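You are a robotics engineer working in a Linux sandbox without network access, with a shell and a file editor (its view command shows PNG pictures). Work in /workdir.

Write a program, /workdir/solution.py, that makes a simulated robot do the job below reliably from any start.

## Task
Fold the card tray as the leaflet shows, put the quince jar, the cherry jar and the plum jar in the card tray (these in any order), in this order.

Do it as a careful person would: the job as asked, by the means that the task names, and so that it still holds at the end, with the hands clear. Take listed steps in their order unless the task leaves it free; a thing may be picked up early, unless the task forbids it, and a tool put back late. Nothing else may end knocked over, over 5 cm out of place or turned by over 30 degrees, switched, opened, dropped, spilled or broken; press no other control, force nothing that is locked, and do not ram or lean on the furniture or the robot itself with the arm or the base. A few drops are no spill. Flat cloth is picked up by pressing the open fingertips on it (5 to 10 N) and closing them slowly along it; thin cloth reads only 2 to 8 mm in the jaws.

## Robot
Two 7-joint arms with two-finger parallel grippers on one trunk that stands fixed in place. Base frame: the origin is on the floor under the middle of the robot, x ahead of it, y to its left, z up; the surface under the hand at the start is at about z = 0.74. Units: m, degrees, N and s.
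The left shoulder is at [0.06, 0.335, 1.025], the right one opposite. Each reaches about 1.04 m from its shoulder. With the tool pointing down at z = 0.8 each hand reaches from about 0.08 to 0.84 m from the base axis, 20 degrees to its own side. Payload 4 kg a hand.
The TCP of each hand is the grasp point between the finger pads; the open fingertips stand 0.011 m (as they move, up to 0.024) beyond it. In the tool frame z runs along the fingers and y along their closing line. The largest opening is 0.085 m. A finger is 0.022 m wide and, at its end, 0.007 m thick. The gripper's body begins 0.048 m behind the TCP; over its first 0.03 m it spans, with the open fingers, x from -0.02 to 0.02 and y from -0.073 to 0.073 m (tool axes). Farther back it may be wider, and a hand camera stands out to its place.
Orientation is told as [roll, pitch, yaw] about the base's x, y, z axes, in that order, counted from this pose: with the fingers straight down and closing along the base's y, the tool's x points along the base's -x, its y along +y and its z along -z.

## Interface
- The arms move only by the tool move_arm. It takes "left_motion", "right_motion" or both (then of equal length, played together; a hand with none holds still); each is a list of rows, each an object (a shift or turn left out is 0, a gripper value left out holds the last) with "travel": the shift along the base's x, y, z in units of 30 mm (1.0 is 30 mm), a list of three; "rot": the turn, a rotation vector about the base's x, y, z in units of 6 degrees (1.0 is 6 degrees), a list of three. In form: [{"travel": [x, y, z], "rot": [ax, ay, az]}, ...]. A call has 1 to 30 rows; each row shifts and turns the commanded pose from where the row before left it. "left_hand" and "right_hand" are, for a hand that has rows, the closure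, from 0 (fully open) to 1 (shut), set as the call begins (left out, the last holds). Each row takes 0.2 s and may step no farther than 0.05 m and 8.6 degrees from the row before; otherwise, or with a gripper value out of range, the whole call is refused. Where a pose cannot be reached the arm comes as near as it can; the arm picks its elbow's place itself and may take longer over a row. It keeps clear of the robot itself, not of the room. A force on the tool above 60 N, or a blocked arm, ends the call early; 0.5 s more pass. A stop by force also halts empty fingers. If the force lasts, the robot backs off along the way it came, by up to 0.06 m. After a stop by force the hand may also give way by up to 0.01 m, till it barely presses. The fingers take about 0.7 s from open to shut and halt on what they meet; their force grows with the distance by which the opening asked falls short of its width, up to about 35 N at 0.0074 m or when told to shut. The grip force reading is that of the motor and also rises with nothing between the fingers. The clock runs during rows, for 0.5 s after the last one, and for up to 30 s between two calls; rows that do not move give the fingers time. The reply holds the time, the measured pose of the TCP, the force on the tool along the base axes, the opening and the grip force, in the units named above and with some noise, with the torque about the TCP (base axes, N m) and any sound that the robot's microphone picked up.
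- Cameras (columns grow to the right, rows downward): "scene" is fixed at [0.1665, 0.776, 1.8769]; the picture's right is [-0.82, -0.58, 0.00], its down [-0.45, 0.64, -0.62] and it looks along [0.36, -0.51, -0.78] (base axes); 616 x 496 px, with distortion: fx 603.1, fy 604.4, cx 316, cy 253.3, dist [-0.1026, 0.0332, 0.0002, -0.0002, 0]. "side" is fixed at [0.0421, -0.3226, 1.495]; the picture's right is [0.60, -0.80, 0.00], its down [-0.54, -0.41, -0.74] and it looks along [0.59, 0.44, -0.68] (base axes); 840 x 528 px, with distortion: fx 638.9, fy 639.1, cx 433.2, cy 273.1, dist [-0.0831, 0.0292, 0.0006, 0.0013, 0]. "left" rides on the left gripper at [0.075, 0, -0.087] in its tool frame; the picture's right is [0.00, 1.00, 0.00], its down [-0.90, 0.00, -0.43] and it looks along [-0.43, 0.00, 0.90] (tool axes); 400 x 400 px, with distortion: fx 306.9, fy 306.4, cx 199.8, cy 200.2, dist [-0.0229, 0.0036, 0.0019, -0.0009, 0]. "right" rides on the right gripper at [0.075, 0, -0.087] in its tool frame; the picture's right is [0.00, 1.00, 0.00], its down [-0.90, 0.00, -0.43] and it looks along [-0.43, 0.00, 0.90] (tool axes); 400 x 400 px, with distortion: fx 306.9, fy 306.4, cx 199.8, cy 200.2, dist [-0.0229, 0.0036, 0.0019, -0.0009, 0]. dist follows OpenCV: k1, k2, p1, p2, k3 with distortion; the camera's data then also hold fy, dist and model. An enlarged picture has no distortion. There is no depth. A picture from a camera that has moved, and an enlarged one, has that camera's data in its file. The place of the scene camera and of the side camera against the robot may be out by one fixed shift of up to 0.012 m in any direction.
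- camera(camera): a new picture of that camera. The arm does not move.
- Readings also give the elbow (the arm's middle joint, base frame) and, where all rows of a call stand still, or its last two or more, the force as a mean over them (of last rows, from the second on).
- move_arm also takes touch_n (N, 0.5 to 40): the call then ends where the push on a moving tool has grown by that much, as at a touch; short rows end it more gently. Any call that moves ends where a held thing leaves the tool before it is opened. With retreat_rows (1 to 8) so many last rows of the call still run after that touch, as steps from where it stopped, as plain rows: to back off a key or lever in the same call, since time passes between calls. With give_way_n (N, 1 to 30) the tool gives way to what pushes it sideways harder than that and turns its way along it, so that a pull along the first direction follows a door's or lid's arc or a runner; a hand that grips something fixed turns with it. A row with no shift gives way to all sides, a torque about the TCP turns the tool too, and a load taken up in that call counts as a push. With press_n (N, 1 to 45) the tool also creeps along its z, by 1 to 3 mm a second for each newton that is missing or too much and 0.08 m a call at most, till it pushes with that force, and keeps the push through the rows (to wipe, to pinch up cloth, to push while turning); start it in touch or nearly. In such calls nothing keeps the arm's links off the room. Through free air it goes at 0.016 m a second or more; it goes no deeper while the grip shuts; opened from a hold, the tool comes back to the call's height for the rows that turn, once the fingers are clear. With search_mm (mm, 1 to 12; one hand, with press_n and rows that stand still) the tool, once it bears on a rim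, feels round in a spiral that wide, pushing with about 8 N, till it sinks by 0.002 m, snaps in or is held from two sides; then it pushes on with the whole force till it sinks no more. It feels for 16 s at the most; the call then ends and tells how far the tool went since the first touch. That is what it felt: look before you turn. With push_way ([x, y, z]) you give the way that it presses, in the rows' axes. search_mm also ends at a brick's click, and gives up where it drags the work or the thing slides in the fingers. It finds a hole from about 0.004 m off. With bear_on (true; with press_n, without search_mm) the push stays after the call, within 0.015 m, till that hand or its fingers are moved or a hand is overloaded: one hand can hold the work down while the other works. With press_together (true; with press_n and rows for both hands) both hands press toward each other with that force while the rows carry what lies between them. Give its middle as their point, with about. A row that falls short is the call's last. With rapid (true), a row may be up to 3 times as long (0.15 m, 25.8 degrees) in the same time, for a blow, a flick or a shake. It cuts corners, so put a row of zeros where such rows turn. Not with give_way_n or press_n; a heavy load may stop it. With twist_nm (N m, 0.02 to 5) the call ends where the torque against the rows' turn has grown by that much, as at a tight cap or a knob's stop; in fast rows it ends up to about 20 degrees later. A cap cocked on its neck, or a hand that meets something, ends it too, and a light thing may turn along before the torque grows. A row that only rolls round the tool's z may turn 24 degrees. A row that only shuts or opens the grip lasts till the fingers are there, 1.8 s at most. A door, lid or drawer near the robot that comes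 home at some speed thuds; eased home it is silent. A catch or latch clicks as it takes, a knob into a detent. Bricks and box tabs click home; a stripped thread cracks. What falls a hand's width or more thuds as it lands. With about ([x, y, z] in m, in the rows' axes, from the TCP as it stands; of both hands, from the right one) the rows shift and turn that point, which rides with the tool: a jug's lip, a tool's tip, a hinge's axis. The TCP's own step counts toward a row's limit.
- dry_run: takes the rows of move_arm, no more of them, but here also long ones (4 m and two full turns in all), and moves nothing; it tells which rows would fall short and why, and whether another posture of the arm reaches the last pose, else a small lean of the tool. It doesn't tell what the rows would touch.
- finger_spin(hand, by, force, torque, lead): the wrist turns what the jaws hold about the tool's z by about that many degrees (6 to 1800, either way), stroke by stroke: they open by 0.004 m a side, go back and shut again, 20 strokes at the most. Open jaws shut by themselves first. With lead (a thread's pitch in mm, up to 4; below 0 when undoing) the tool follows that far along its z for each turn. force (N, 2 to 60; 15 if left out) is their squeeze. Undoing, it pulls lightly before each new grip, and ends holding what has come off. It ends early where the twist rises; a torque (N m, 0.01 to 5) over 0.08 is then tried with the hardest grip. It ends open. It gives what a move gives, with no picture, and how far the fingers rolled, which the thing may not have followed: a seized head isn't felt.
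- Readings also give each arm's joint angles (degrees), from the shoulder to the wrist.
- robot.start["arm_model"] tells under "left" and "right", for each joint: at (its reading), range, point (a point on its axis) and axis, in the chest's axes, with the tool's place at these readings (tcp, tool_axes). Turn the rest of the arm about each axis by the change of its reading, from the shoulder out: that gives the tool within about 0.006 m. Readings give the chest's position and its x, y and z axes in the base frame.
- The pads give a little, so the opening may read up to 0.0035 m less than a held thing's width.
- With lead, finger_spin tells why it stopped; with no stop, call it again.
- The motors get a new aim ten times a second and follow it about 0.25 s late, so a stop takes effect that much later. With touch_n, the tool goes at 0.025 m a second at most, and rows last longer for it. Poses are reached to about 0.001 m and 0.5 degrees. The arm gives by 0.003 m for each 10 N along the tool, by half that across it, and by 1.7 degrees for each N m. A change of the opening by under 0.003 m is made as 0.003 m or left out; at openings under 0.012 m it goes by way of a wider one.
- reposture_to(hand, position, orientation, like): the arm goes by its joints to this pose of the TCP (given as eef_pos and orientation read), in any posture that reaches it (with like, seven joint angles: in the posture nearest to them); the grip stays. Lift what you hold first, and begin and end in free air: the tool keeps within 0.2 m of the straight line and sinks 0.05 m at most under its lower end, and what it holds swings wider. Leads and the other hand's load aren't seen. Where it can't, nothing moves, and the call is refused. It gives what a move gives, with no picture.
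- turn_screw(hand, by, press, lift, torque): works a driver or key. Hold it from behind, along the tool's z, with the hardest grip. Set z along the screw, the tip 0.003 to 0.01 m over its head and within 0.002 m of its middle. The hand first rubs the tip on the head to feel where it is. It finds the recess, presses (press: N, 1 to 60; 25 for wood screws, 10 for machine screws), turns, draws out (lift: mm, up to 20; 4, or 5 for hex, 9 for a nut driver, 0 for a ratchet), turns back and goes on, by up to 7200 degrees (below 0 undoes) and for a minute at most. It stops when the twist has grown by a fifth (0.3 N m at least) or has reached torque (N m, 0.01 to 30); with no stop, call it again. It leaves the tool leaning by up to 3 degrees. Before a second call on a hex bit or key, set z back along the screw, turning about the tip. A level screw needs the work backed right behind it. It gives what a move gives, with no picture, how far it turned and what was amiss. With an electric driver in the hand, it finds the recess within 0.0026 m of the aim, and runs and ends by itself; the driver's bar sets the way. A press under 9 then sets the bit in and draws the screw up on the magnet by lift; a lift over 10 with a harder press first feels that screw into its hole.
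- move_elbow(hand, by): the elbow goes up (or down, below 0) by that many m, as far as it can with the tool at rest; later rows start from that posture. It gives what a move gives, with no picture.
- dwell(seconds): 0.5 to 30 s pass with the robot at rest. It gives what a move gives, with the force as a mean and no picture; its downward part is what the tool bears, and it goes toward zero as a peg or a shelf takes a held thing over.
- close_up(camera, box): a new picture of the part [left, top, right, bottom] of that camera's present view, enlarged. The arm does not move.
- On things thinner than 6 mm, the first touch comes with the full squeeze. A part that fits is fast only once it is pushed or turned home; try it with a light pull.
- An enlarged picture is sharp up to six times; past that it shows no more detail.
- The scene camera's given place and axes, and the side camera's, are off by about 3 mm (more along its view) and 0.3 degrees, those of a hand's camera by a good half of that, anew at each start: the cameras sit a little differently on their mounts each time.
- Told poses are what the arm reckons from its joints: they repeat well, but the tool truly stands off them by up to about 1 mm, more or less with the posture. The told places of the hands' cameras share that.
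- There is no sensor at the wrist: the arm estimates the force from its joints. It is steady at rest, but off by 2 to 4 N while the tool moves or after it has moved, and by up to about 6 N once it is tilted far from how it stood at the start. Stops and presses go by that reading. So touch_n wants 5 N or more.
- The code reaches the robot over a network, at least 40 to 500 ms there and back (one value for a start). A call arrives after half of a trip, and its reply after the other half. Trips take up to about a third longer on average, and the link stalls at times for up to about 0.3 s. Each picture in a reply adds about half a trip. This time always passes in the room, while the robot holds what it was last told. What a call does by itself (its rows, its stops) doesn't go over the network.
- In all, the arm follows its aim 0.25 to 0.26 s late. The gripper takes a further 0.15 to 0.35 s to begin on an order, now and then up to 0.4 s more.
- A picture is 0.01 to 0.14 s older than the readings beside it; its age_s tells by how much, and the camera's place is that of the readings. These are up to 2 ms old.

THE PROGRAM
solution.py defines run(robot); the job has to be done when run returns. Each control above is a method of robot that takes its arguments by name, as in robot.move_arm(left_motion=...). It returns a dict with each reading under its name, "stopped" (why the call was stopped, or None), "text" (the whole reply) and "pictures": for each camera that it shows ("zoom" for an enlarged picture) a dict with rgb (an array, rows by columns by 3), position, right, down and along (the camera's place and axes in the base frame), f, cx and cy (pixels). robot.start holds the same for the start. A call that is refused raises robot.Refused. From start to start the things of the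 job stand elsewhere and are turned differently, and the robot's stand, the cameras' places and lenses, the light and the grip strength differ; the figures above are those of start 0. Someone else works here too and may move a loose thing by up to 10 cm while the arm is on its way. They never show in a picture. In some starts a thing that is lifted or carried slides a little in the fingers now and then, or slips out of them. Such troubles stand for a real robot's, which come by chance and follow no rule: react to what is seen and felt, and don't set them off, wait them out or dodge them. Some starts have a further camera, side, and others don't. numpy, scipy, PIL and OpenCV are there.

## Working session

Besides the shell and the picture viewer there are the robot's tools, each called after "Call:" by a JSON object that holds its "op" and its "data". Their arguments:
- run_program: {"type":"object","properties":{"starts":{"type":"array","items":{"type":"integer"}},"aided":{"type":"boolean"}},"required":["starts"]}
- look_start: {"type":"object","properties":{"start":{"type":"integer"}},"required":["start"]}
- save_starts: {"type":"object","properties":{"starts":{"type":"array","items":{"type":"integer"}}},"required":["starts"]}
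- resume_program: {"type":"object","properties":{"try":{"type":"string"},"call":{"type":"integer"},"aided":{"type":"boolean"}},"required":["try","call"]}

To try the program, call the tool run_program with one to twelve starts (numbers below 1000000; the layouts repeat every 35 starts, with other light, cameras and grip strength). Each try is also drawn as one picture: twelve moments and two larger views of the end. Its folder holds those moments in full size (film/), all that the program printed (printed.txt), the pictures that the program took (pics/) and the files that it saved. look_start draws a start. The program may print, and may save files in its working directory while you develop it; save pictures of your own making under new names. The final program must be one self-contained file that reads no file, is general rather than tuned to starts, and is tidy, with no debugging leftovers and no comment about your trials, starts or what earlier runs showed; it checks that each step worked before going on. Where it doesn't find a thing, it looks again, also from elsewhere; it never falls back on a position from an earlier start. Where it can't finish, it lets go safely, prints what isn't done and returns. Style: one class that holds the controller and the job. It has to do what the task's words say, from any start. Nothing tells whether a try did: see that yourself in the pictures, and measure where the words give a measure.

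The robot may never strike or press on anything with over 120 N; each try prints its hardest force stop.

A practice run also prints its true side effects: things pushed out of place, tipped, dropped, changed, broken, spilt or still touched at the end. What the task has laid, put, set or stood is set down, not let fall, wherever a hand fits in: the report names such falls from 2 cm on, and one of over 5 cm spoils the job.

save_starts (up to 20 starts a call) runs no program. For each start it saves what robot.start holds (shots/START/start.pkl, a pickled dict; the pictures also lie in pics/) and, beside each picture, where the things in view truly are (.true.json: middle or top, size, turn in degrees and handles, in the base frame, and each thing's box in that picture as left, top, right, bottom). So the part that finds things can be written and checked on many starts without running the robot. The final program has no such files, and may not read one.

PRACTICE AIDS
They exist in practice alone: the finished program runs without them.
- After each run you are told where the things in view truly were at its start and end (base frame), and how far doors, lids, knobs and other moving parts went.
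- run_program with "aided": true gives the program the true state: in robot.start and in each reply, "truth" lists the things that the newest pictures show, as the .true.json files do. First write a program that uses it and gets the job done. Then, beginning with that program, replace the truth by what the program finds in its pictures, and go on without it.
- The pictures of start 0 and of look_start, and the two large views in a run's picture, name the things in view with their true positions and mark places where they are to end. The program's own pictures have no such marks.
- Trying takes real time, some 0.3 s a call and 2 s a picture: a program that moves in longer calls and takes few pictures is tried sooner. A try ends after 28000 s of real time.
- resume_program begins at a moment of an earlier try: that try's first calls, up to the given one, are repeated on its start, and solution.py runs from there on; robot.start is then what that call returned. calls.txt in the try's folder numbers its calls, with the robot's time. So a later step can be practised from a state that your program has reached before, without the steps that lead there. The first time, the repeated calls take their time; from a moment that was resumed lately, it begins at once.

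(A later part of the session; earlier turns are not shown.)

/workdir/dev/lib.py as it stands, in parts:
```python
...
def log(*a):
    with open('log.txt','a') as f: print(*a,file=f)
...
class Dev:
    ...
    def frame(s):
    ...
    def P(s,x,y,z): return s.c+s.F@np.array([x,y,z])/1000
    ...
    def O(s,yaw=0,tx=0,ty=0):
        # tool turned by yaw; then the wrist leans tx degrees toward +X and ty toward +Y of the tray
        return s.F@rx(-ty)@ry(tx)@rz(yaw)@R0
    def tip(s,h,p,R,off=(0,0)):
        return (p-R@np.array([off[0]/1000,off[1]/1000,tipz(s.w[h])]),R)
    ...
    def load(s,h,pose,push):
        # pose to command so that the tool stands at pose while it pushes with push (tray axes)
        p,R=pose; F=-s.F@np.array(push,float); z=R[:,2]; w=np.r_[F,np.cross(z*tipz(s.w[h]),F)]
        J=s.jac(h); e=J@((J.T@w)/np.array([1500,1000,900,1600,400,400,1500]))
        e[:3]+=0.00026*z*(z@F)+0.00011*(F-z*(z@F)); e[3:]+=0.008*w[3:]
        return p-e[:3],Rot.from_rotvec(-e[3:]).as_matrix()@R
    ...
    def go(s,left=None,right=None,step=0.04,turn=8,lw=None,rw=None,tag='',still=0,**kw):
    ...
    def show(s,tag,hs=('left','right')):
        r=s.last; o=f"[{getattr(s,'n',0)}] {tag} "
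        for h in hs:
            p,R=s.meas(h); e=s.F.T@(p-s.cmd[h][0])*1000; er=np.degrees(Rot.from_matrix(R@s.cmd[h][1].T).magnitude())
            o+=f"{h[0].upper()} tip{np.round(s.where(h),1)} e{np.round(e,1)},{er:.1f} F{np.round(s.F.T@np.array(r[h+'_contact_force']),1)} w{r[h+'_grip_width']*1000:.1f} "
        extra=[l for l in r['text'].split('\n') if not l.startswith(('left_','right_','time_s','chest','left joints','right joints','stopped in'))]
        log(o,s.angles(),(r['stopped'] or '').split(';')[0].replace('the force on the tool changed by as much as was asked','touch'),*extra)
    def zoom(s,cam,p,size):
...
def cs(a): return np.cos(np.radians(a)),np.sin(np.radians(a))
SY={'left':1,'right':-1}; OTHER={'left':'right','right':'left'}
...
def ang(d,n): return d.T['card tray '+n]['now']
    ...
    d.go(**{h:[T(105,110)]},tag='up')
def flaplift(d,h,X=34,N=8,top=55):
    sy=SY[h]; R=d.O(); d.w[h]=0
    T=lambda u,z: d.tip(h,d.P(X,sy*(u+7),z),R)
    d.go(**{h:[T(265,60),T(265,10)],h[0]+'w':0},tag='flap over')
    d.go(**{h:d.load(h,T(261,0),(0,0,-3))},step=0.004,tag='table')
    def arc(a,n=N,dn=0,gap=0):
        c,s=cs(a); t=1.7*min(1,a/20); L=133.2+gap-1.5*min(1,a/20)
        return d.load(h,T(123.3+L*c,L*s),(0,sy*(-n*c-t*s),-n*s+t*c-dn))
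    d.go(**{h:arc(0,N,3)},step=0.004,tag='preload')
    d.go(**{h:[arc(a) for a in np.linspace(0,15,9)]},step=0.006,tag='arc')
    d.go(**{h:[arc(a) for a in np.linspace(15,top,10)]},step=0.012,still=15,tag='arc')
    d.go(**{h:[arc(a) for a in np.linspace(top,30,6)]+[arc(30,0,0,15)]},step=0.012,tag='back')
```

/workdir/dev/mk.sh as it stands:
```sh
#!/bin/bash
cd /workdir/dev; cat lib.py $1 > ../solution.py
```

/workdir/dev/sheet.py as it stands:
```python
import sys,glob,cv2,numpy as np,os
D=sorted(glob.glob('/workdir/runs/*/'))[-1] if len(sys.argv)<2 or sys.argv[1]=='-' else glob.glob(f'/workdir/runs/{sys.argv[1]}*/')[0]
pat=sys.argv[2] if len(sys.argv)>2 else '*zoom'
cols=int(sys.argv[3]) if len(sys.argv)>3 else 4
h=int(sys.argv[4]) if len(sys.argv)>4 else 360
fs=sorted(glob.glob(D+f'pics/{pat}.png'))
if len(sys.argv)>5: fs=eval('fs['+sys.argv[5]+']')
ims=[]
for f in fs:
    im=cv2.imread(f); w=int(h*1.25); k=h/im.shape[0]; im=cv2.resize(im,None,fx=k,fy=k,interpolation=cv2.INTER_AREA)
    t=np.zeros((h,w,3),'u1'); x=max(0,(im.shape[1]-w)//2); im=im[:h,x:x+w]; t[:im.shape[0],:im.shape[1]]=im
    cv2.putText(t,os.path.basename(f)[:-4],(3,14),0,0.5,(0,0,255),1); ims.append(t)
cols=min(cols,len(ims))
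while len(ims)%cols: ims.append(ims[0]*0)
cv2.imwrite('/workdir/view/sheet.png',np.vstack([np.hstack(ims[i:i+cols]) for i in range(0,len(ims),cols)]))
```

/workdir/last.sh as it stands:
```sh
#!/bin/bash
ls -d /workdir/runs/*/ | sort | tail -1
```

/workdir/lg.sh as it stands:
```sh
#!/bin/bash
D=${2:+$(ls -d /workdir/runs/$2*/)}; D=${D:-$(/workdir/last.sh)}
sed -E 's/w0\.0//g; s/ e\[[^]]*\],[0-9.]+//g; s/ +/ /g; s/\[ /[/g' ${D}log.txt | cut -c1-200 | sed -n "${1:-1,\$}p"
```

```bash
cd /workdir; ./lg.sh | sed -E 's/L[FB]E=[-0-9.?]+ //g'; tail -1 $(./last.sh)calls.txt; python3 dev/sheet.py - '*zoom' 3 420 '-2:'
```

```text
[0.498 0.081 0.74 ] -9.0
[1] flap over R tip[33.6 -271. 8.9] F[1.1 0.8 0.7] FW=73.8 BW=77.0 RFE=74.2 RBE=74.9 |[0 0 1] a0 t0 
[2] table R tip[34. -268.4 -0.2] F[1.8 -1.3 6.3] FW=73.8 BW=77.0 RFE=74.2 RBE=74.9 |[0 0 1] a0 t0 
[3] preload R tip[33.4 -262.7 -0.2] F[1. -7.8 5.3] FW=73.8 BW=77.0 RFE=74.2 RBE=74.9 |[0 0 1] a0 t0 
[4] arc R tip[33.5 -255.2 34. ] F[-0.9 -6. 0.4] FW=73.8 BW=77.0 RFE=74.2 RBE=74.9 ROW=3.8 RWT=11.5 RIW=11.2 |[0 0 1] a0 t0 
[5] arc R tip[33. -201.3 105.7] F[0.9 -0.3 -0.7] FW=73.8 BW=77.0 RFE=74.2 RBE=74.9 ROW=0.8 |[-1 0 1] a0 t0 
[6] back R tip[34.1 -256.4 74.2] F[0.6 -0.3 -0.2] FW=73.8 BW=77.0 RFE=74.2 RBE=74.9 ROW=0.8 |[-1 0 1] a0 t0 
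[7] again R tip[7.4 -300.3 -0.8] F[6.3 4.8 29.4] w46.8 FW=73.8 BW=77.0 RFE=74.2 RBE=74.9 ROW=0.8 |[-1 0 1] a0 t0 
[8] up R tip[-0.2 -289.5 5.2] F[1. -0.1 -0.2] w46.8 FW=73.8 BW=77.0 RFE=74.2 RBE=74.8 ROW=0.7 |[-1 0 1] a0 t0 stopped in row 5 (right hand): the held thing left the tool
[9] up R tip[-1.1 -181.8 114.9] F[1. 0.1 0.1] w46.8 FW=73.8 BW=77.0 RFE=74.2 RBE=74.8 ROW=0.7 |[-1 0 1] a0 t0 
[10] up R tip[-0.7 -146.6 116.5] F[1.2 -0.2 -0.2] w46.8 FW=73.8 BW=77.0 RFE=74.2 RBE=74.8 ROW=0.7 |[-1 0 1] a0 t0 
[13] over 40 R tip[-0.5 -123.3 101.5] F[1.1 -0.4 0.5] w46.8 FW=73.7 BW=77.0 RFE=74.2 RBE=74.8 ROW=0.7 |[-1 0 1] a0 t0 
[14] over 60 R tip[-1.4 -113. 89.8] F[0.9 -0.5 -0.3] w46.8 FW=73.7 BW=77.0 RFE=74.2 RBE=74.8 ROW=0.7 |[-1 0 1] a0 t0 
[15] over 75 R tip[-0.3 -108.3 79.1] F[0.1 -1.1 0.5] w46.8 FW=73.7 BW=77.0 RFE=74.2 RBE=74.8 ROW=0.7 |[-1 0 1] a0 t0 
[16] over 90 R tip[-1.2 -106.1 67.8] F[1.2 -0. 0.7] w46.8 FW=73.7 BW=77.0 RFE=74.2 RBE=74.8 ROW=0.7 |[-1 0 1] a0 t0 
[17] both L tip[-0. 26.9 3.9] F[-0.9 2.4 7.1] R tip[-1.2 -106.1 67.8] F[1.2 -0. 0.7] w46.8 FW=73.7 BW=77.0 RFE=74.2 RBE=74.8 ROW=0.7 |[-1 0 1] a0 t0 
78 174.1 s close_up
```

View /workdir/view/sheet.png

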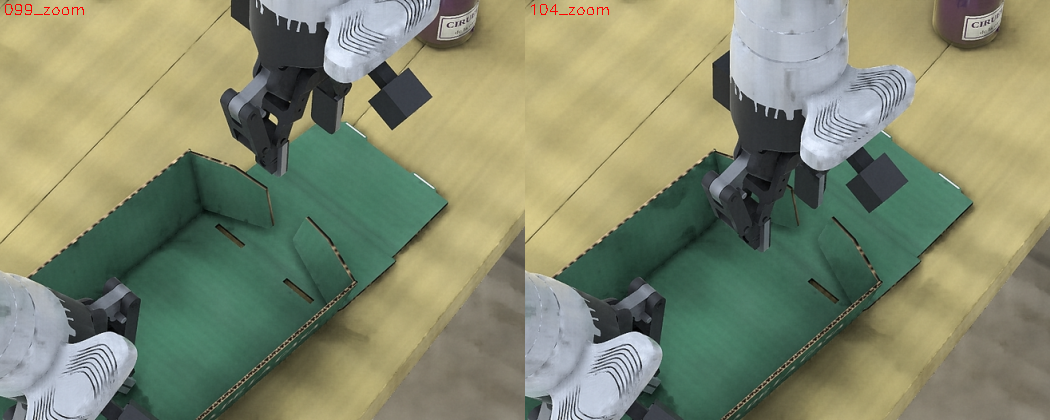

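```bash
cd /workdir; cat > dev/e18.py <<'EOF'
def probe(d,h,X,N,sh,yaw=0):
    sy=SY[h]; R=d.O(yaw); d.w[h]=0; hw=11 if yaw else 7
    T=lambda u,z: d.tip(h,d.P(X,sy*(u+hw),z),R)
    u0=256.5 if X else 253.5
    d.go(**{h:[T(275,60),T(265,10)],h[0]+'w':0},tag='flap over')
    d.go(**{h:d.load(h,T(261,0),(0,0,-3))},step=0.004,tag='table')
    def arc(a,n=N,dn=0,gap=0):
        c,s=cs(a); t=1.1*min(1,a/20); L=u0-123.3+gap-sh*min(1,a/20)
        return d.load(h,T(123.3+L*c,L*s),(0,sy*(-n*c-t*s),-n*s+t*c-dn))
    d.go(**{h:arc(0,N,3)},step=0.004,tag='preload')
    for a in [5,10,15,18,21,25,30,36,45]:
        d.go(**{h:arc(a)},step=0.005,tag=f'a{a}')
        if a>10 and ang(d,'right outer wall')+ang(d,'right wall top')<4: break
    d.go(**{h:arc(a,0,0,25)},step=0.005,tag='off')
def run(robot):
    d=Dev(robot); d.frame(); log(d.c,d.a); h='right'; sy=-1
    probe(d,h,34,8,1.5)
    if ang(d,'right outer wall')<4: probe(d,h,0,8,1.5)
    if ang(d,'right outer wall')<4: probe(d,h,34,8,1.5,90)
EOF
dev/mk.sh e18.py
```

```text
(no output)
```

Call:
{"op": "resume_program", "data": {"try": "021_start20", "call": 61, "aided": true}}

```text
start 20: the program ran to its end; ended at 175 s after 24 calls; force stops 0; side effects: harvest is still touched; picture: runs/023_start20/film.png
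truly, at the start (base frame, m): card tray middle [0.498, 0.08, 0.741], turned -98.0 degrees; quince jar middle [0.54, 0.473, 0.776], turned -148.0 degrees; card tray inside top [0.502, 0.08, 0.743], turned -98.0 degrees; cherry jar middle [0.515, -0.421, 0.776], turned -160.0 degrees; plum jar middle [0.5, -0.311, 0.776], turned -101.0 degrees; card tray front wall middle [0.401, 0.095, 0.741], turned to 0.0 degrees (shut 90.0, open 0.0); card tray left front ear middle [0.424, 0.243, 0.741], turned to 0.0 degrees (shut 90.0, open 0.0); card tray left outer wall middle [0.52, 0.234, 0.741], turned to 0.0 degrees (shut 90.0, open 0.0); card tray right inner wall middle [0.465, -0.141, 0.741], turned to 0.0 degrees (shut 90.0, open 0.0); card tray left wall top middle [0.525, 0.268, 0.741], turned to 0.0 degrees (shut 90.0, open 0.0); card tray right wall top middle [0.47, -0.108, 0.741], turned to 0.0 degrees (shut 90.0, open 0.0); card tray back wall middle [0.595, 0.066, 0.741], turned to 0.0 degrees (shut 90.0, open 0.0); card tray left inner wall middle [0.53, 0.302, 0.741], turned to 0.0 degrees (shut 90.0, open 0.0); card tray left back ear middle [0.615, 0.215, 0.741], turned to 0.0 degrees (shut 90.0, open 0.0); card tray right outer wall middle [0.475, -0.073, 0.741], turned to 0.0 degrees (shut 90.0, open 0.0); card tray right front ear middle [0.38, -0.054, 0.741], turned to 0.0 degrees (shut 90.0, open 0.0)
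truly, at the end (base frame, m): card tray middle [0.497, 0.081, 0.741], turned -99.0 degrees; quince jar middle [0.54, 0.473, 0.776], turned -148.0 degrees; card tray inside top [0.501, 0.081, 0.743], turned -99.0 degrees; cherry jar middle [0.515, -0.421, 0.776], turned -160.0 degrees; plum jar middle [0.5, -0.311, 0.776], turned -101.0 degrees; card tray back wall middle [0.57, 0.07, 0.772], turned to 77.0 degrees (shut 90.0, open 0.0); card tray front wall middle [0.423, 0.092, 0.772], turned to 73.7 degrees (shut 90.0, open 0.0); card tray right inner wall middle [0.464, -0.139, 0.759], turned to -0.1 degrees (shut 90.0, open 0.0); card tray left outer wall middle [0.521, 0.234, 0.742], turned to 0.0 degrees (shut 90.0, open 0.0); card tray right wall top middle [0.469, -0.106, 0.753], turned to 1.3 degrees (shut 90.0, open 0.0); card tray left back ear middle [0.593, 0.218, 0.771], turned to -1.3 degrees (shut 90.0, open 0.0); card tray left front ear middle [0.445, 0.241, 0.77], turned to -1.3 degrees (shut 90.0, open 0.0); card tray right outer wall middle [0.474, -0.072, 0.747], turned to 9.5 degrees (shut 90.0, open 0.0); card tray right front ear middle [0.432, -0.038, 0.779], turned to 74.2 degrees (shut 90.0, open 0.0); card tray left wall top middle [0.526, 0.269, 0.742], turned to -0.0 degrees (shut 90.0, open 0.0); card tray right back ear middle [0.523, -0.052, 0.777], turned to 74.9 degrees (shut 90.0, open 0.0)
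truly, parts that move: card tray front wall turns from 90 (shut) to 0 (open) degrees: 0 at the start, 0 to 73.8 on the way, 73.7 at the end; card tray left front ear turns from 90 (shut) to 0 (open) degrees: 0 at the start, -1.3 to 0 on the way, -1.3 at the end; card tray left outer wall turns from 90 (shut) to 0 (open) degrees: 0 at the start, 0 to 0 on the way, 0 at the end; card tray right inner wall turns from 90 (shut) to 0 (open) degrees: 0 at the start, -0.1 to 13.2 on the way, -0.1 at the end; card tray left wall top turns from 90 (shut) to 0 (open) degrees: 0 at the start, 0 to 0 on the way, -0 at the end; card tray right wall top turns from 90 (shut) to 0 (open) degrees: 0 at the start, 0 to 14.1 on the way, 1.3 at the end; card tray back wall turns from 90 (shut) to 0 (open) degrees: 0 at the start, 0 to 77 on the way, 77 at the end; card tray left inner wall turns from 90 (shut) to 0 (open) degrees: 0 at the start, 0 to 0 on the way, 0 at the end
```

```bash
cd /workdir; ./lg.sh | sed -E 's/([LR][FB]E|[FB]W)=[-0-9.?]+ //g'
```

```text
[0.498 0.081 0.74 ] -9.0
[1] flap over R tip[33.5 -271.3 9.4] F[1.4 0.5 0.5] |[0 0 1] a0 t0 
[2] table R tip[34. -268.5 -0.2] F[1.2 -1.4 5.4] |[0 0 1] a0 t0 
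[3] preload R tip[33.8 -262.5 -0.3] F[1.3 -8.5 5.4] |[0 0 1] a0 t0 
[4] a5 R tip[33.6 -261.4 10.8] F[0.1 -7.4 -0.8] RWT=4.3 RIW=4.3 |[-1 0 1] a0 t0 
[5] a10 R tip[33.5 -258.8 22.4] F[-0.1 -6.3 0.4] ROW=1.1 RWT=8.8 RIW=8.7 |[-1 0 1] a0 t0 
[6] a15 R tip[33.9 -255.6 33.1] F[-0.4 -5.6 0.6] ROW=4.0 RWT=10.7 RIW=10.5 |[-1 0 1] a0 t0 
[7] a18 R tip[33.6 -253.4 39.7] F[1.4 -4.9 0.4] ROW=6.3 RWT=11.6 RIW=11.2 |[-1 0 1] a0 t0 
[8] a21 R tip[33.5 -250.4 46.3] F[0.6 -4.5 0.5] ROW=7.7 RWT=13.5 RIW=13.0 |[-1 0 1] a0 t0 
[9] a25 R tip[33.7 -246.6 54.5] F[0.9 -4.8 0.8] ROW=11.3 RWT=13.9 RIW=13.2 |[-1 0 1] a0 t0 
[10] a30 R tip[32.9 -238.7 64.6] F[1.2 -0.5 -0.2] ROW=0.8 |[-1 0 1] a0 t0 
[11] off R tip[33.4 -264.9 79. ] F[1.2 -0.2 -0.1] ROW=0.8 |[-1 0 1] a0 t0 
[12] flap over R tip[-0.3 -271.2 9.6] F[0.6 -0.1 1. ] ROW=0.8 |[-1 0 1] a0 t0 
[13] table R tip[-0.4 -268.3 -0.3] F[1.5 -1.6 3.4] ROW=0.8 |[-1 0 1] a0 t0 
[14] preload R tip[-0.8 -259.7 -0.2] F[0.5 -7.9 2. ] ROW=0.8 |[-1 0 1] a0 t0 
[15] a5 R tip[-0.9 -258.3 11. ] F[0.2 -7.4 -0.1] ROW=1.9 RWT=4.7 RIW=3.9 |[-1 0 1] a0 t0 
[16] a10 R tip[-0.8 -256.1 22.1] F[0.9 -6.9 0.2] ROW=4.3 RWT=7.4 RIW=6.3 |[-1 0 1] a0 t0 
[17] a15 R tip[-0.9 -252.7 33.2] F[1. -5.1 -0.9] ROW=7.6 RWT=9.5 RIW=8.3 |[-1 0 1] a0 t0 
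[18] a18 R tip[-0.7 -249.9 39.4] F[0.3 -4.3 -0.3] ROW=8.3 RWT=11.9 RIW=10.7 |[-1 0 1] a0 t0 
[19] a21 R tip[-1. -247. 46.1] F[0.5 -4.1 -0.8] ROW=10.9 RWT=12.6 RIW=11.2 |[-1 0 1] a0 t0 
[20] a25 R tip[-0.8 -243.6 53.3] F[1.4 -3.3 -0.8] ROW=14.1 RWT=13.3 RIW=11.7 |[-1 0 1] a0 t0 
[21] a30 R tip[-0.8 -238. 64. ] F[1. -2.9 -1.3] ROW=18.8 RWT=14.1 RIW=12.4 |[-1 0 1] a0 t0 
[22] a36 R tip[-1.4 -230.2 75. ] F[-0.4 -1.8 0.7] ROW=25.1 RWT=14.1 RIW=12.4 |[-1 0 1] a0 t0 
[23] a45 R tip[-1.1 -217.3 89.9] F[-0.4 -1.7 -0.7] ROW=34.7 RWT=13.8 RIW=11.2 |[-1 0 1] a0 t0 
[24] off R tip[-0.6 -238.1 109.9] F[0.2 1.1 -1.3] ROW=9.5 RWT=1.3 |[-1 0 1] a0 t0 
```

```bash
cd /workdir; python3 - <<'EOF'
lib=open('dev/lib.py').read()
lib=lib[:lib.index('def flaplift')]+'''def flaplift(d,h,X=34,N=8,top=20):
    sy=SY[h]; R=d.O(); d.w[h]=0
    T=lambda u,z: d.tip(h,d.P(X,sy*(u+7),z),R)
    d.go(**{h:[T(268,60),T(268,10)],h[0]+'w':0},tag='flap over')
    d.go(**{h:d.load(h,T(261,0),(0,0,-3))},step=0.004,tag='table')
    def arc(a,n=N,dn=0,gap=0):
        c,s=cs(a); t=1.1*min(1,a/20); L=133.2+gap-2.5*min(1,a/20)
        return d.load(h,T(123.3+L*c,L*s),(0,sy*(-n*c-t*s),-n*s+t*c-dn))
    d.go(**{h:arc(0,N,3)},step=0.004,tag='preload')
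    d.go(**{h:[arc(a) for a in np.linspace(0,top,11)]},step=0.006,still=19,tag='arc')
    d.go(**{h:[arc(8,3,0,1),arc(8,0,0,15)]},step=0.008,tag='back')
'''
open('dev/lib.py','w').write(lib)
EOF
cat > dev/e17.py <<'EOF'
def run(robot):
    d=Dev(robot); d.frame(); log(d.c,d.a); h='right'; sy=-1
    flaplift(d,h)
    R=d.O(); w=0.046; d.w[h]=w
    # u of the inner finger's back at its tip
    B=lambda u,z: d.tip(h,d.P(0,sy*(u+7+w*500),z),R)
    d.go(right=[B(275,20)],rw=w,still=3,tag='again')
    d.go(right=[B(270,1)],step=0.008,tag='again')
    def up(a):
        c,s=cs(a); return B(123.3+127*c+5.5,max(1,1.4+127*s-14))
    for a0,a1 in [(6,15),(15,30),(30,45),(45,60),(60,75),(75,90),(90,100)]:
        d.go(right=[up(a) for a in np.linspace(a0,a1,4)],step=0.012,tag=f'up {a1}')
        if ang(d,'right outer wall')<a1/5: return
    d.zoom('side',d.P(0,-120,60),0.3)
    def over(b,r=46):
        c,s=cs(b); return B(122-r*s+1.4*c,64.5+r*c+1.4*s+2*s)
    for b0,b1 in[(30,45),(45,60),(60,75),(75,90)]:
        d.go(right=[over(b) for b in np.linspace(b0,b1,3)],step=0.01,tag=f'over {b1}')
    d.zoom('side',d.P(0,-120,60),0.3)
    d.show('both')
EOF
dev/mk.sh e17.py
```

```text
(no output)
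```

Call:
{"op": "resume_program", "data": {"try": "021_start20", "call": 61, "aided": true}}

```text
start 20: the program ran to its end; ended at 162 s after 8 calls; force stops 0; side effects: harvest is still touched; picture: runs/024_start20/film.png
truly, at the start (base frame, m): card tray middle [0.498, 0.08, 0.741], turned -98.0 degrees; quince jar middle [0.54, 0.473, 0.776], turned -148.0 degrees; card tray inside top [0.502, 0.08, 0.743], turned -98.0 degrees; cherry jar middle [0.515, -0.421, 0.776], turned -160.0 degrees; plum jar middle [0.5, -0.311, 0.776], turned -101.0 degrees; card tray front wall middle [0.401, 0.095, 0.741], turned to 0.0 degrees (shut 90.0, open 0.0); card tray left front ear middle [0.424, 0.243, 0.741], turned to 0.0 degrees (shut 90.0, open 0.0); card tray left outer wall middle [0.52, 0.234, 0.741], turned to 0.0 degrees (shut 90.0, open 0.0); card tray right inner wall middle [0.465, -0.141, 0.741], turned to 0.0 degrees (shut 90.0, open 0.0); card tray left wall top middle [0.525, 0.268, 0.741], turned to 0.0 degrees (shut 90.0, open 0.0); card tray right wall top middle [0.47, -0.108, 0.741], turned to 0.0 degrees (shut 90.0, open 0.0); card tray back wall middle [0.595, 0.066, 0.741], turned to 0.0 degrees (shut 90.0, open 0.0); card tray left inner wall middle [0.53, 0.302, 0.741], turned to 0.0 degrees (shut 90.0, open 0.0); card tray left back ear middle [0.615, 0.215, 0.741], turned to 0.0 degrees (shut 90.0, open 0.0); card tray right outer wall middle [0.475, -0.073, 0.741], turned to 0.0 degrees (shut 90.0, open 0.0); card tray right front ear middle [0.38, -0.054, 0.741], turned to 0.0 degrees (shut 90.0, open 0.0)
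truly, at the end (base frame, m): card tray middle [0.497, 0.081, 0.741], turned -99.0 degrees; quince jar middle [0.54, 0.473, 0.776], turned -148.0 degrees; card tray inside top [0.501, 0.08, 0.743], turned -99.0 degrees; cherry jar middle [0.515, -0.421, 0.776], turned -160.0 degrees; plum jar middle [0.5, -0.311, 0.776], turned -101.0 degrees; card tray right inner wall middle [0.464, -0.141, 0.743], turned to 0.7 degrees (shut 90.0, open 0.0); card tray back wall middle [0.57, 0.07, 0.772], turned to 77.0 degrees (shut 90.0, open 0.0); card tray front wall middle [0.423, 0.092, 0.772], turned to 73.8 degrees (shut 90.0, open 0.0); card tray right wall top middle [0.469, -0.107, 0.742], turned to 0.5 degrees (shut 90.0, open 0.0); card tray left outer wall middle [0.521, 0.234, 0.741], turned to 0.0 degrees (shut 90.0, open 0.0); card tray right outer wall middle [0.474, -0.072, 0.742], turned to 0.3 degrees (shut 90.0, open 0.0); card tray left back ear middle [0.593, 0.218, 0.771], turned to -1.3 degrees (shut 90.0, open 0.0); card tray left front ear middle [0.445, 0.24, 0.77], turned to -1.3 degrees (shut 90.0, open 0.0); card tray left wall top middle [0.526, 0.269, 0.742], turned to -0.0 degrees (shut 90.0, open 0.0); card tray right front ear middle [0.432, -0.039, 0.779], turned to 74.2 degrees (shut 90.0, open 0.0); card tray right back ear middle [0.523, -0.052, 0.777], turned to 74.9 degrees (shut 90.0, open 0.0)
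truly, parts that move: card tray front wall turns from 90 (shut) to 0 (open) degrees: 0 at the start, 0 to 73.8 on the way, 73.8 at the end; card tray left front ear turns from 90 (shut) to 0 (open) degrees: 0 at the start, -1.3 to 0 on the way, -1.3 at the end; card tray left outer wall turns from 90 (shut) to 0 (open) degrees: 0 at the start, 0 to 0 on the way, 0 at the end; card tray right inner wall turns from 90 (shut) to 0 (open) degrees: 0 at the start, 0 to 14.4 on the way, 0.7 at the end; card tray left wall top turns from 90 (shut) to 0 (open) degrees: 0 at the start, 0 to 0 on the way, -0 at the end; card tray right wall top turns from 90 (shut) to 0 (open) degrees: 0 at the start, 0 to 14.8 on the way, 0.5 at the end; card tray back wall turns from 90 (shut) to 0 (open) degrees: 0 at the start, 0 to 77 on the way, 77 at the end; card tray left inner wall turns from 90 (shut) to 0 (open) degrees: 0 at the start, 0 to 0 on the way, 0 at the end
```

```bash
cd /workdir; ./lg.sh | sed -E 's/L[FB]E=[-0-9.?]+ //g'; tail -1 $(./last.sh)calls.txt; python3 dev/sheet.py - '*zoom' 3 420 '-2:'
```

```text
[0.498 0.081 0.74 ] -9.0
[1] flap over R tip[33.5 -274. 9.7] F[1.6 0.9 0.5] FW=73.8 BW=77.0 RFE=74.2 RBE=74.9 |[0 0 1] a0 t0 
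[2] table R tip[33.8 -268.5 -0.2] F[1.4 -2.2 5.8] FW=73.8 BW=77.0 RFE=74.2 RBE=74.9 |[0 0 1] a0 t0 
[3] preload R tip[33.8 -262.3 -0.3] F[0.1 -10.3 5.2] FW=73.8 BW=77.0 RFE=74.2 RBE=74.9 |[0 0 1] a0 t0 
[4] arc R tip[33.8 -250. 44.6] F[-0.3 -6.1 1.2] FW=73.8 BW=77.0 RFE=74.2 RBE=74.9 ROW=5.6 RWT=14.8 RIW=14.4 |[-1 0 1] a0 t0 
[5] back R tip[34.2 -274.9 20.3] F[1.3 0.9 -0.4] FW=73.8 BW=77.0 RFE=74.2 RBE=74.9 RIW=0.7 |[-1 0 1] a0 t0 
[6] again R tip[-0.7 -303.9 20. ] F[1.2 -0.6 0.7] w46.0 FW=73.8 BW=77.0 RFE=74.2 RBE=74.9 RIW=0.7 |[-1 0 1] a0 t0 
[7] again R tip[-0.5 -298.7 0.6] F[0.8 -0.2 1.1] w46.0 FW=73.8 BW=77.0 RFE=74.2 RBE=74.9 RIW=0.7 |[-1 0 1] a0 t0 
[8] up 15 R tip[0.4 -281.2 20.4] F[1.8 0.2 -1. ] w46.0 FW=73.8 BW=77.0 RFE=74.2 RBE=74.9 RIW=0.7 |[-1 0 1] a0 t0 
69 161.6 s move_armTraceback (most recent call last):
  File "/workdir/dev/sheet.py", line 14, in <module>
    while len(ims)%cols: ims.append(ims[0]*0)
          ~~~~~~~~^~~~~
ZeroDivisionError: integer modulo by zero
```

View /workdir/view/sheet.png

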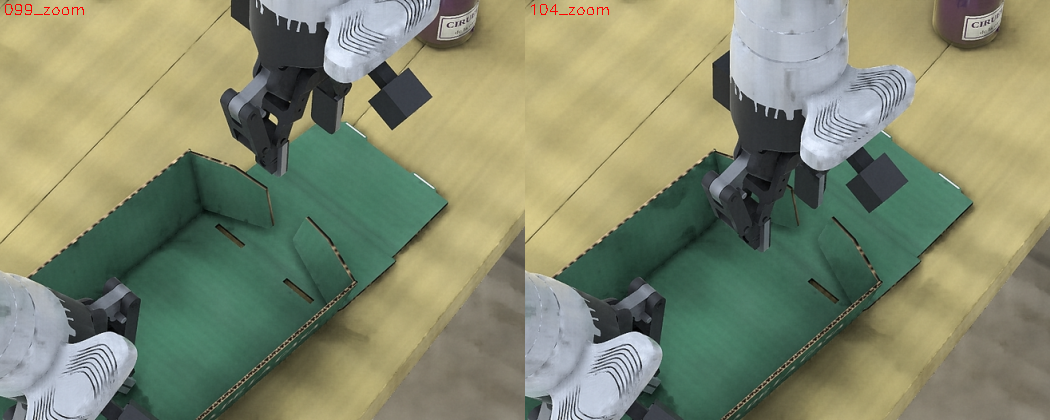

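```bash
cd /workdir; cat > dev/e18.py <<'EOF'
def probe(d,h,X,N,yaw=0):
    sy=SY[h]; R=d.O(yaw); d.w[h]=0; hw=11 if yaw else 7
    T=lambda u,z: d.tip(h,d.P(X,sy*(u+hw),z),R)
    d.go(**{h:[T(275,60),T(265,10)],h[0]+'w':0},tag='flap over')
    d.go(**{h:d.load(h,T(261,0),(0,0,-3))},step=0.004,tag='table')
    def arc(a,n=N,dn=0,gap=0):
        c,s=cs(a); t=2.2*min(1,a/30); L=66.5+gap
        return d.load(h,T(190+L*c,L*s),(0,sy*(-n*c-t*s),-n*s+t*c-dn))
    d.go(**{h:arc(0,N,3)},step=0.004,tag='preload')
    for a in [10,20,30,36,42,50,60,70]:
        d.go(**{h:arc(a)},step=0.005,tag=f'a{a}')
        if a>10 and ang(d,'right wall top')<4: break
    d.go(**{h:arc(a)},still=15,tag='wait')
    d.go(**{h:arc(30,0,0,25)},step=0.008,tag='off')
def run(robot):
    d=Dev(robot); d.frame(); log(d.c,d.a); h='right'; sy=-1
    probe(d,h,34,12)
    log(d.last['text'])
EOF
dev/mk.sh e18.py
```

```text
(no output)
```

Call:
{"op": "resume_program", "data": {"try": "021_start20", "call": 61, "aided": true}}

```text
start 20: the program ran to its end; ended at 164 s after 13 calls; force stops 0; side effects: harvest is still touched; picture: runs/025_start20/film.png
truly, at the start (base frame, m): card tray middle [0.498, 0.08, 0.741], turned -98.0 degrees; quince jar middle [0.54, 0.473, 0.776], turned -148.0 degrees; card tray inside top [0.502, 0.08, 0.743], turned -98.0 degrees; cherry jar middle [0.515, -0.421, 0.776], turned -160.0 degrees; plum jar middle [0.5, -0.311, 0.776], turned -101.0 degrees; card tray front wall middle [0.401, 0.095, 0.741], turned to 0.0 degrees (shut 90.0, open 0.0); card tray left front ear middle [0.424, 0.243, 0.741], turned to 0.0 degrees (shut 90.0, open 0.0); card tray left outer wall middle [0.52, 0.234, 0.741], turned to 0.0 degrees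 (shut 90.0, open 0.0); card tray right inner wall middle [0.465, -0.141, 0.741], turned to 0.0 degrees (shut 90.0, open 0.0); card tray left wall top middle [0.525, 0.268, 0.741], turned to 0.0 degrees (shut 90.0, open 0.0); card tray right wall top middle [0.47, -0.108, 0.741], turned to 0.0 degrees (shut 90.0, open 0.0); card tray back wall middle [0.595, 0.066, 0.741], turned to 0.0 degrees (shut 90.0, open 0.0); card tray left inner wall middle [0.53, 0.302, 0.741], turned to 0.0 degrees (shut 90.0, open 0.0); card tray left back ear middle [0.615, 0.215, 0.741], turned to 0.0 degrees (shut 90.0, open 0.0); card tray right outer wall middle [0.475, -0.073, 0.741], turned to 0.0 degrees (shut 90.0, open 0.0); card tray right front ear middle [0.38, -0.054, 0.741], turned to 0.0 degrees (shut 90.0, open 0.0)
truly, at the end (base frame, m): card tray middle [0.497, 0.081, 0.741], turned -99.0 degrees; quince jar middle [0.54, 0.473, 0.776], turned -148.0 degrees; card tray inside top [0.501, 0.081, 0.743], turned -99.0 degrees; cherry jar middle [0.515, -0.421, 0.776], turned -160.0 degrees; plum jar middle [0.5, -0.311, 0.776], turned -101.0 degrees; card tray back wall middle [0.57, 0.07, 0.772], turned to 77.0 degrees (shut 90.0, open 0.0); card tray right inner wall middle [0.465, -0.135, 0.76], turned to 34.7 degrees (shut 90.0, open 0.0); card tray front wall middle [0.423, 0.092, 0.772], turned to 73.8 degrees (shut 90.0, open 0.0); card tray right wall top middle [0.469, -0.107, 0.742], turned to 0.9 degrees (shut 90.0, open 0.0); card tray left outer wall middle [0.521, 0.234, 0.741], turned to 0.0 degrees (shut 90.0, open 0.0); card tray left back ear middle [0.593, 0.218, 0.771], turned to -1.3 degrees (shut 90.0, open 0.0); card tray left front ear middle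 [0.445, 0.241, 0.77], turned to -1.3 degrees (shut 90.0, open 0.0); card tray right outer wall middle [0.474, -0.072, 0.741], turned to -0.0 degrees (shut 90.0, open 0.0); card tray right back ear middle [0.523, -0.052, 0.777], turned to 74.9 degrees (shut 90.0, open 0.0); card tray left wall top middle [0.526, 0.269, 0.742], turned to -0.0 degrees (shut 90.0, open 0.0); card tray right front ear middle [0.432, -0.038, 0.779], turned to 74.2 degrees (shut 90.0, open 0.0)
truly, parts that move: card tray front wall turns from 90 (shut) to 0 (open) degrees: 0 at the start, 0 to 73.8 on the way, 73.8 at the end; card tray left front ear turns from 90 (shut) to 0 (open) degrees: 0 at the start, -1.3 to 0 on the way, -1.3 at the end; card tray left outer wall turns from 90 (shut) to 0 (open) degrees: 0 at the start, 0 to 0 on the way, 0 at the end; card tray right inner wall turns from 90 (shut) to 0 (open) degrees: 0 at the start, 0 to 66 on the way, 34.7 at the end; card tray left wall top turns from 90 (shut) to 0 (open) degrees: 0 at the start, 0 to 0 on the way, -0 at the end; card tray right wall top turns from 90 (shut) to 0 (open) degrees: 0 at the start, 0 to 14.3 on the way, 0.9 at the end; card tray back wall turns from 90 (shut) to 0 (open) degrees: 0 at the start, 0 to 77 on the way, 77 at the end; card tray left inner wall turns from 90 (shut) to 0 (open) degrees: 0 at the start, 0 to 0 on the way, 0 at the end
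```

```bash
cd /workdir; ./lg.sh | sed -E 's/([LR][FB]E|[FB]W)=[-0-9.?]+ //g' | grep -v "^left_\|^right_[ecfgo]\|chest"; tail -1 $(./last.sh)calls.txt
```

```text
[0.498 0.081 0.74 ] -9.0
[1] flap over R tip[33.7 -271.1 9.8] F[1.2 0.7 0.4] |[0 0 1] a0 t0 
[2] table R tip[33.9 -269.1 -0.2] F[1. -0.7 4.7] |[0 0 1] a0 t0 
[3] preload R tip[33.5 -262.3 -0.3] F[1.3 -11.6 5.8] |[0 0 1] a0 t0 
[4] a10 R tip[33.4 -260.9 11. ] F[1. -10.5 0.1] RWT=4.7 RIW=4.9 |[-1 0 1] a0 t0 
[5] a20 R tip[33.2 -258.1 21.3] F[1.2 -11.5 1.9] RWT=9.2 RIW=9.7 |[-1 0 1] a0 t0 
[6] a30 R tip[33.4 -253.4 32.3] F[0.6 -10.6 3.5] RWT=14.2 RIW=15.0 |[-1 0 1] a0 t0 
[7] a36 R tip[33.3 -249.7 37.9] F[0.9 -10.6 4.5] RWT=14.3 RIW=20.9 |[-1 0 1] a0 t0 
[8] a42 R tip[33.2 -245.5 43.2] F[0.7 -10.3 5.7] RWT=14.3 RIW=27.0 |[-1 0 1] a0 t0 
[9] a50 R tip[33.3 -238.8 49.8] F[-0.2 -9.6 6.8] RWT=12.2 RIW=37.8 |[-1 0 1] a0 t0 
[10] a60 R tip[33.1 -228.6 56.4] F[0.4 -6.9 7.5] RWT=9.1 RIW=52.2 |[-1 0 1] a0 t0 
[11] a70 R tip[33.1 -218.2 61.1] F[-0.6 -6.2 8.7] RWT=7.4 RIW=64.2 |[-1 0 1] a0 t0 
[12] wait R tip[33.1 -217.8 61.1] F[-0.4 -5.8 8.2] RWT=5.8 RIW=66.0 |[-1 0 1] a0 t0 
[13] off R tip[33.3 -275.1 46.5] F[1. 0.4 0.3] RWT=0.9 RIW=34.7 |[-1 0 1] a0 t0 
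time_s: 163.8
right_joint angles: [-12.9, 47.2, -48.3, 102.9, 44.4, 51.1, 115.1]
right joints allow a turn about the tool's z of: [360.0, -80.0]
74 163.8 s move_arm
```

```bash
cd /workdir; cat > dev/e17.py <<'EOF'
def run(robot):
    d=Dev(robot); d.frame(); log(d.c,d.a); h='right'; sy=-1
    R=d.O(); w=0.046; d.w[h]=w
    # u of the inner finger's back at its tip
    B=lambda u,z: d.tip(h,d.P(0,sy*(u+7+w*500),z),R)
    d.go(right=[B(275,40)],rw=w,still=3,tag='again')
    d.go(right=[B(266,12)],step=0.008,tag='again')
    def up(a,k=50):
        c,s=cs(a); c2,s2=cs(a+k); m=max(0,c2)
        u,z=123.3+67*c+64*c2,1.4+67*s+64*s2
        if a+k<90: return B(u+5.5,z-16)
        return B(u-16*c2+1.4+4*max(0,1-(a+k-90)/20),z-16*s2)
    d.go(right=up(0,35),step=0.008,tag='touch')
    for a0,a1 in [(5,15),(15,30),(30,45),(45,60),(60,75),(75,85),(85,92)]:
        d.go(right=[up(a,min(50,35+a)) for a in np.linspace(a0,a1,4)],step=0.012,tag=f'up {a1}')
        if ang(d,'right outer wall')<a1/5: return
    d.zoom('side',d.P(0,-120,60),0.25)
    def over(b,r=46):
        c,s=cs(b); return B(121-r*s+1.4*c,66+r*c+1.4*s)
    for b0,b1 in[(55,65),(65,75),(75,88)]:
        d.go(right=[over(b) for b in np.linspace(b0,b1,3)],step=0.01,tag=f'over {b1}')
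    d.zoom('side',d.P(0,-120,60),0.25)
    d.show('both')
EOF
dev/mk.sh e17.py
```

```text
(no output)
```

Call:
{"op": "resume_program", "data": {"try": "025_start20", "call": 74, "aided": true}}

```text
start 20: the program ran to its end; ended at 171 s after 5 calls; force stops 0; side effects: harvest is still touched; picture: runs/026_start20/film.png
truly, at the start (base frame, m): card tray middle [0.498, 0.08, 0.741], turned -98.0 degrees; quince jar middle [0.54, 0.473, 0.776], turned -148.0 degrees; card tray inside top [0.502, 0.08, 0.743], turned -98.0 degrees; cherry jar middle [0.515, -0.421, 0.776], turned -160.0 degrees; plum jar middle [0.5, -0.311, 0.776], turned -101.0 degrees; card tray front wall middle [0.401, 0.095, 0.741], turned to 0.0 degrees (shut 90.0, open 0.0); card tray left front ear middle [0.424, 0.243, 0.741], turned to 0.0 degrees (shut 90.0, open 0.0); card tray left outer wall middle [0.52, 0.234, 0.741], turned to 0.0 degrees (shut 90.0, open 0.0); card tray right inner wall middle [0.465, -0.141, 0.741], turned to 0.0 degrees (shut 90.0, open 0.0); card tray left wall top middle [0.525, 0.268, 0.741], turned to 0.0 degrees (shut 90.0, open 0.0); card tray right wall top middle [0.47, -0.108, 0.741], turned to 0.0 degrees (shut 90.0, open 0.0); card tray back wall middle [0.595, 0.066, 0.741], turned to 0.0 degrees (shut 90.0, open 0.0); card tray left inner wall middle [0.53, 0.302, 0.741], turned to 0.0 degrees (shut 90.0, open 0.0); card tray left back ear middle [0.615, 0.215, 0.741], turned to 0.0 degrees (shut 90.0, open 0.0); card tray right outer wall middle [0.475, -0.073, 0.741], turned to 0.0 degrees (shut 90.0, open 0.0); card tray right front ear middle [0.38, -0.054, 0.741], turned to 0.0 degrees (shut 90.0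, open 0.0)
truly, at the end (base frame, m): card tray middle [0.497, 0.081, 0.741], turned -99.0 degrees; quince jar middle [0.54, 0.473, 0.776], turned -148.0 degrees; card tray inside top [0.501, 0.081, 0.743], turned -99.0 degrees; cherry jar middle [0.515, -0.421, 0.776], turned -160.0 degrees; plum jar middle [0.5, -0.311, 0.776], turned -101.0 degrees; card tray back wall middle [0.57, 0.07, 0.772], turned to 77.0 degrees (shut 90.0, open 0.0); card tray right inner wall middle [0.465, -0.135, 0.759], turned to 34.7 degrees (shut 90.0, open 0.0); card tray front wall middle [0.423, 0.092, 0.772], turned to 73.7 degrees (shut 90.0, open 0.0); card tray right wall top middle [0.469, -0.107, 0.742], turned to 0.1 degrees (shut 90.0, open 0.0); card tray left outer wall middle [0.521, 0.234, 0.742], turned to 0.0 degrees (shut 90.0, open 0.0); card tray right outer wall middle [0.474, -0.072, 0.742], turned to 0.0 degrees (shut 90.0, open 0.0); card tray right front ear middle [0.432, -0.038, 0.779], turned to 74.2 degrees (shut 90.0, open 0.0); card tray right back ear middle [0.523, -0.052, 0.777], turned to 74.8 degrees (shut 90.0, open 0.0); card tray left back ear middle [0.593, 0.218, 0.771], turned to -1.3 degrees (shut 90.0, open 0.0); card tray left front ear middle [0.445, 0.241, 0.77], turned to -1.3 degrees (shut 90.0, open 0.0); card tray left wall top middle [0.526, 0.269, 0.742], turned to -0.0 degrees (shut 90.0, open 0.0)
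truly, parts that move: card tray front wall turns from 90 (shut) to 0 (open) degrees: 0 at the start, 0 to 73.8 on the way, 73.7 at the end; card tray left front ear turns from 90 (shut) to 0 (open) degrees: 0 at the start, -1.3 to 0 on the way, -1.3 at the end; card tray left outer wall turns from 90 (shut) to 0 (open) degrees: 0 at the start, 0 to 0 on the way, 0 at the end; card tray right inner wall turns from 90 (shut) to 0 (open) degrees: 0 at the start, 0 to 66 on the way, 34.7 at the end; card tray left wall top turns from 90 (shut) to 0 (open) degrees: 0 at the start, 0 to 0 on the way, -0 at the end; card tray right wall top turns from 90 (shut) to 0 (open) degrees: 0 at the start, 0 to 14.3 on the way, 0.1 at the end; card tray back wall turns from 90 (shut) to 0 (open) degrees: 0 at the start, 0 to 77 on the way, 77 at the end; card tray left inner wall turns from 90 (shut) to 0 (open) degrees: 0 at the start, 0 to 0 on the way, 0 at the end
```

```bash
cd /workdir; ./lg.sh | sed -E 's/L[FB]E=[-0-9.?]+ //g'; tail -1 $(./last.sh)calls.txt; python3 dev/sheet.py - '*zoom' 3 480 '-2:'
```

```text
[0.497 0.081 0.74 ] -9.0
[1] again R tip[0.2 -304.9 39.6] F[1.5 -0.3 -0.1] w46.0 FW=73.8 BW=77.0 RFE=74.2 RBE=74.9 RWT=0.9 RIW=34.7 |[0 0 1] a0 t0 
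[2] again R tip[-0.4 -296.4 11.4] F[1.3 0.8 1.3] w46.0 FW=73.8 BW=77.0 RFE=74.2 RBE=74.9 RWT=0.9 RIW=34.7 |[0 0 1] a0 t0 
[3] touch R tip[0. -279. 22.] F[0.3 -2.6 -0.4] w45.6 FW=73.8 BW=77.0 RFE=74.2 RBE=74.9 RWT=1.0 RIW=35.9 |[0 0 1] a0 t0 
[4] up 15 R tip[0.2 -250.3 60.6] F[0. -1.3 -1.3] w45.6 FW=73.8 BW=77.0 RFE=74.2 RBE=74.9 ROW=10.1 RWT=6.9 RIW=53.0 |[0 0 1] a0 t0 
[5] up 30 R tip[0.3 -227.6 81.9] F[0.7 -0.1 -0.7] w46.0 FW=73.7 BW=77.0 RFE=74.2 RBE=74.8 RIW=34.7 |[0 0 1] a0 t0 
79 171.4 s move_armTraceback (most recent call last):
  File "/workdir/dev/sheet.py", line 14, in <module>
    while len(ims)%cols: ims.append(ims[0]*0)
          ~~~~~~~~^~~~~
ZeroDivisionError: integer modulo by zero
```

View /workdir/view/sheet.png

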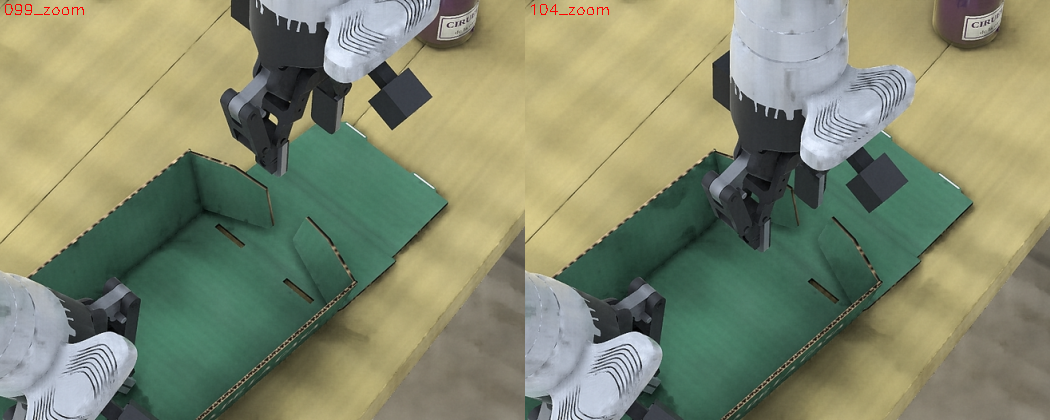

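```bash
cd /workdir; sed -i '1a os.path.exists("/workdir/view/sheet.png") and os.remove("/workdir/view/sheet.png")' dev/sheet.py; cat > dev/e17.py <<'EOF'
def run(robot):
    d=Dev(robot); d.frame(); log(d.c,d.a); h='right'; sy=-1
    R=d.O(); w=0.046; d.w[h]=w
    # u of the inner finger's back at its tip
    B=lambda u,z: d.tip(h,d.P(0,sy*(u+7+w*500),z),R)
    d.go(right=[B(275,40)],rw=w,still=3,tag='again')
    d.go(right=[B(266,4)],step=0.008,tag='again')
    def A(p):
        c,s=cs(p); return B(195.5+66*c,1.4+66*s-np.interp(p,[15,80],[14,22]))
    d.go(right=[A(p) for p in np.linspace(15,80,10)],step=0.01,tag='curl')
    def up(a):
        c,s=cs(a); r=np.interp(a,[27,50],[94,90]); return B(123.3+r*c,1.4+r*s)
    for a0,a1 in [(27,40),(40,55),(55,70),(70,85),(85,100),(100,110),(110,118)]:
        d.go(right=[up(a) for a in np.linspace(a0,a1,4)],step=0.012,tag=f'up {a1}')
        if ang(d,'right outer wall')<a1/10: return
    d.zoom('side',d.P(0,-120,60),0.25)
    def over(b,r=44):
        c,s=cs(b); return B(121-r*s+1.4*c,66+r*c+1.4*s)
    for b0,b1 in[(75,80),(80,88)]:
        d.go(right=[over(b) for b in np.linspace(b0,b1,3)],step=0.01,tag=f'over {b1}')
    d.zoom('side',d.P(0,-120,60),0.25)
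    d.show('both')
EOF
dev/mk.sh e17.py
```

```text
(no output)
```

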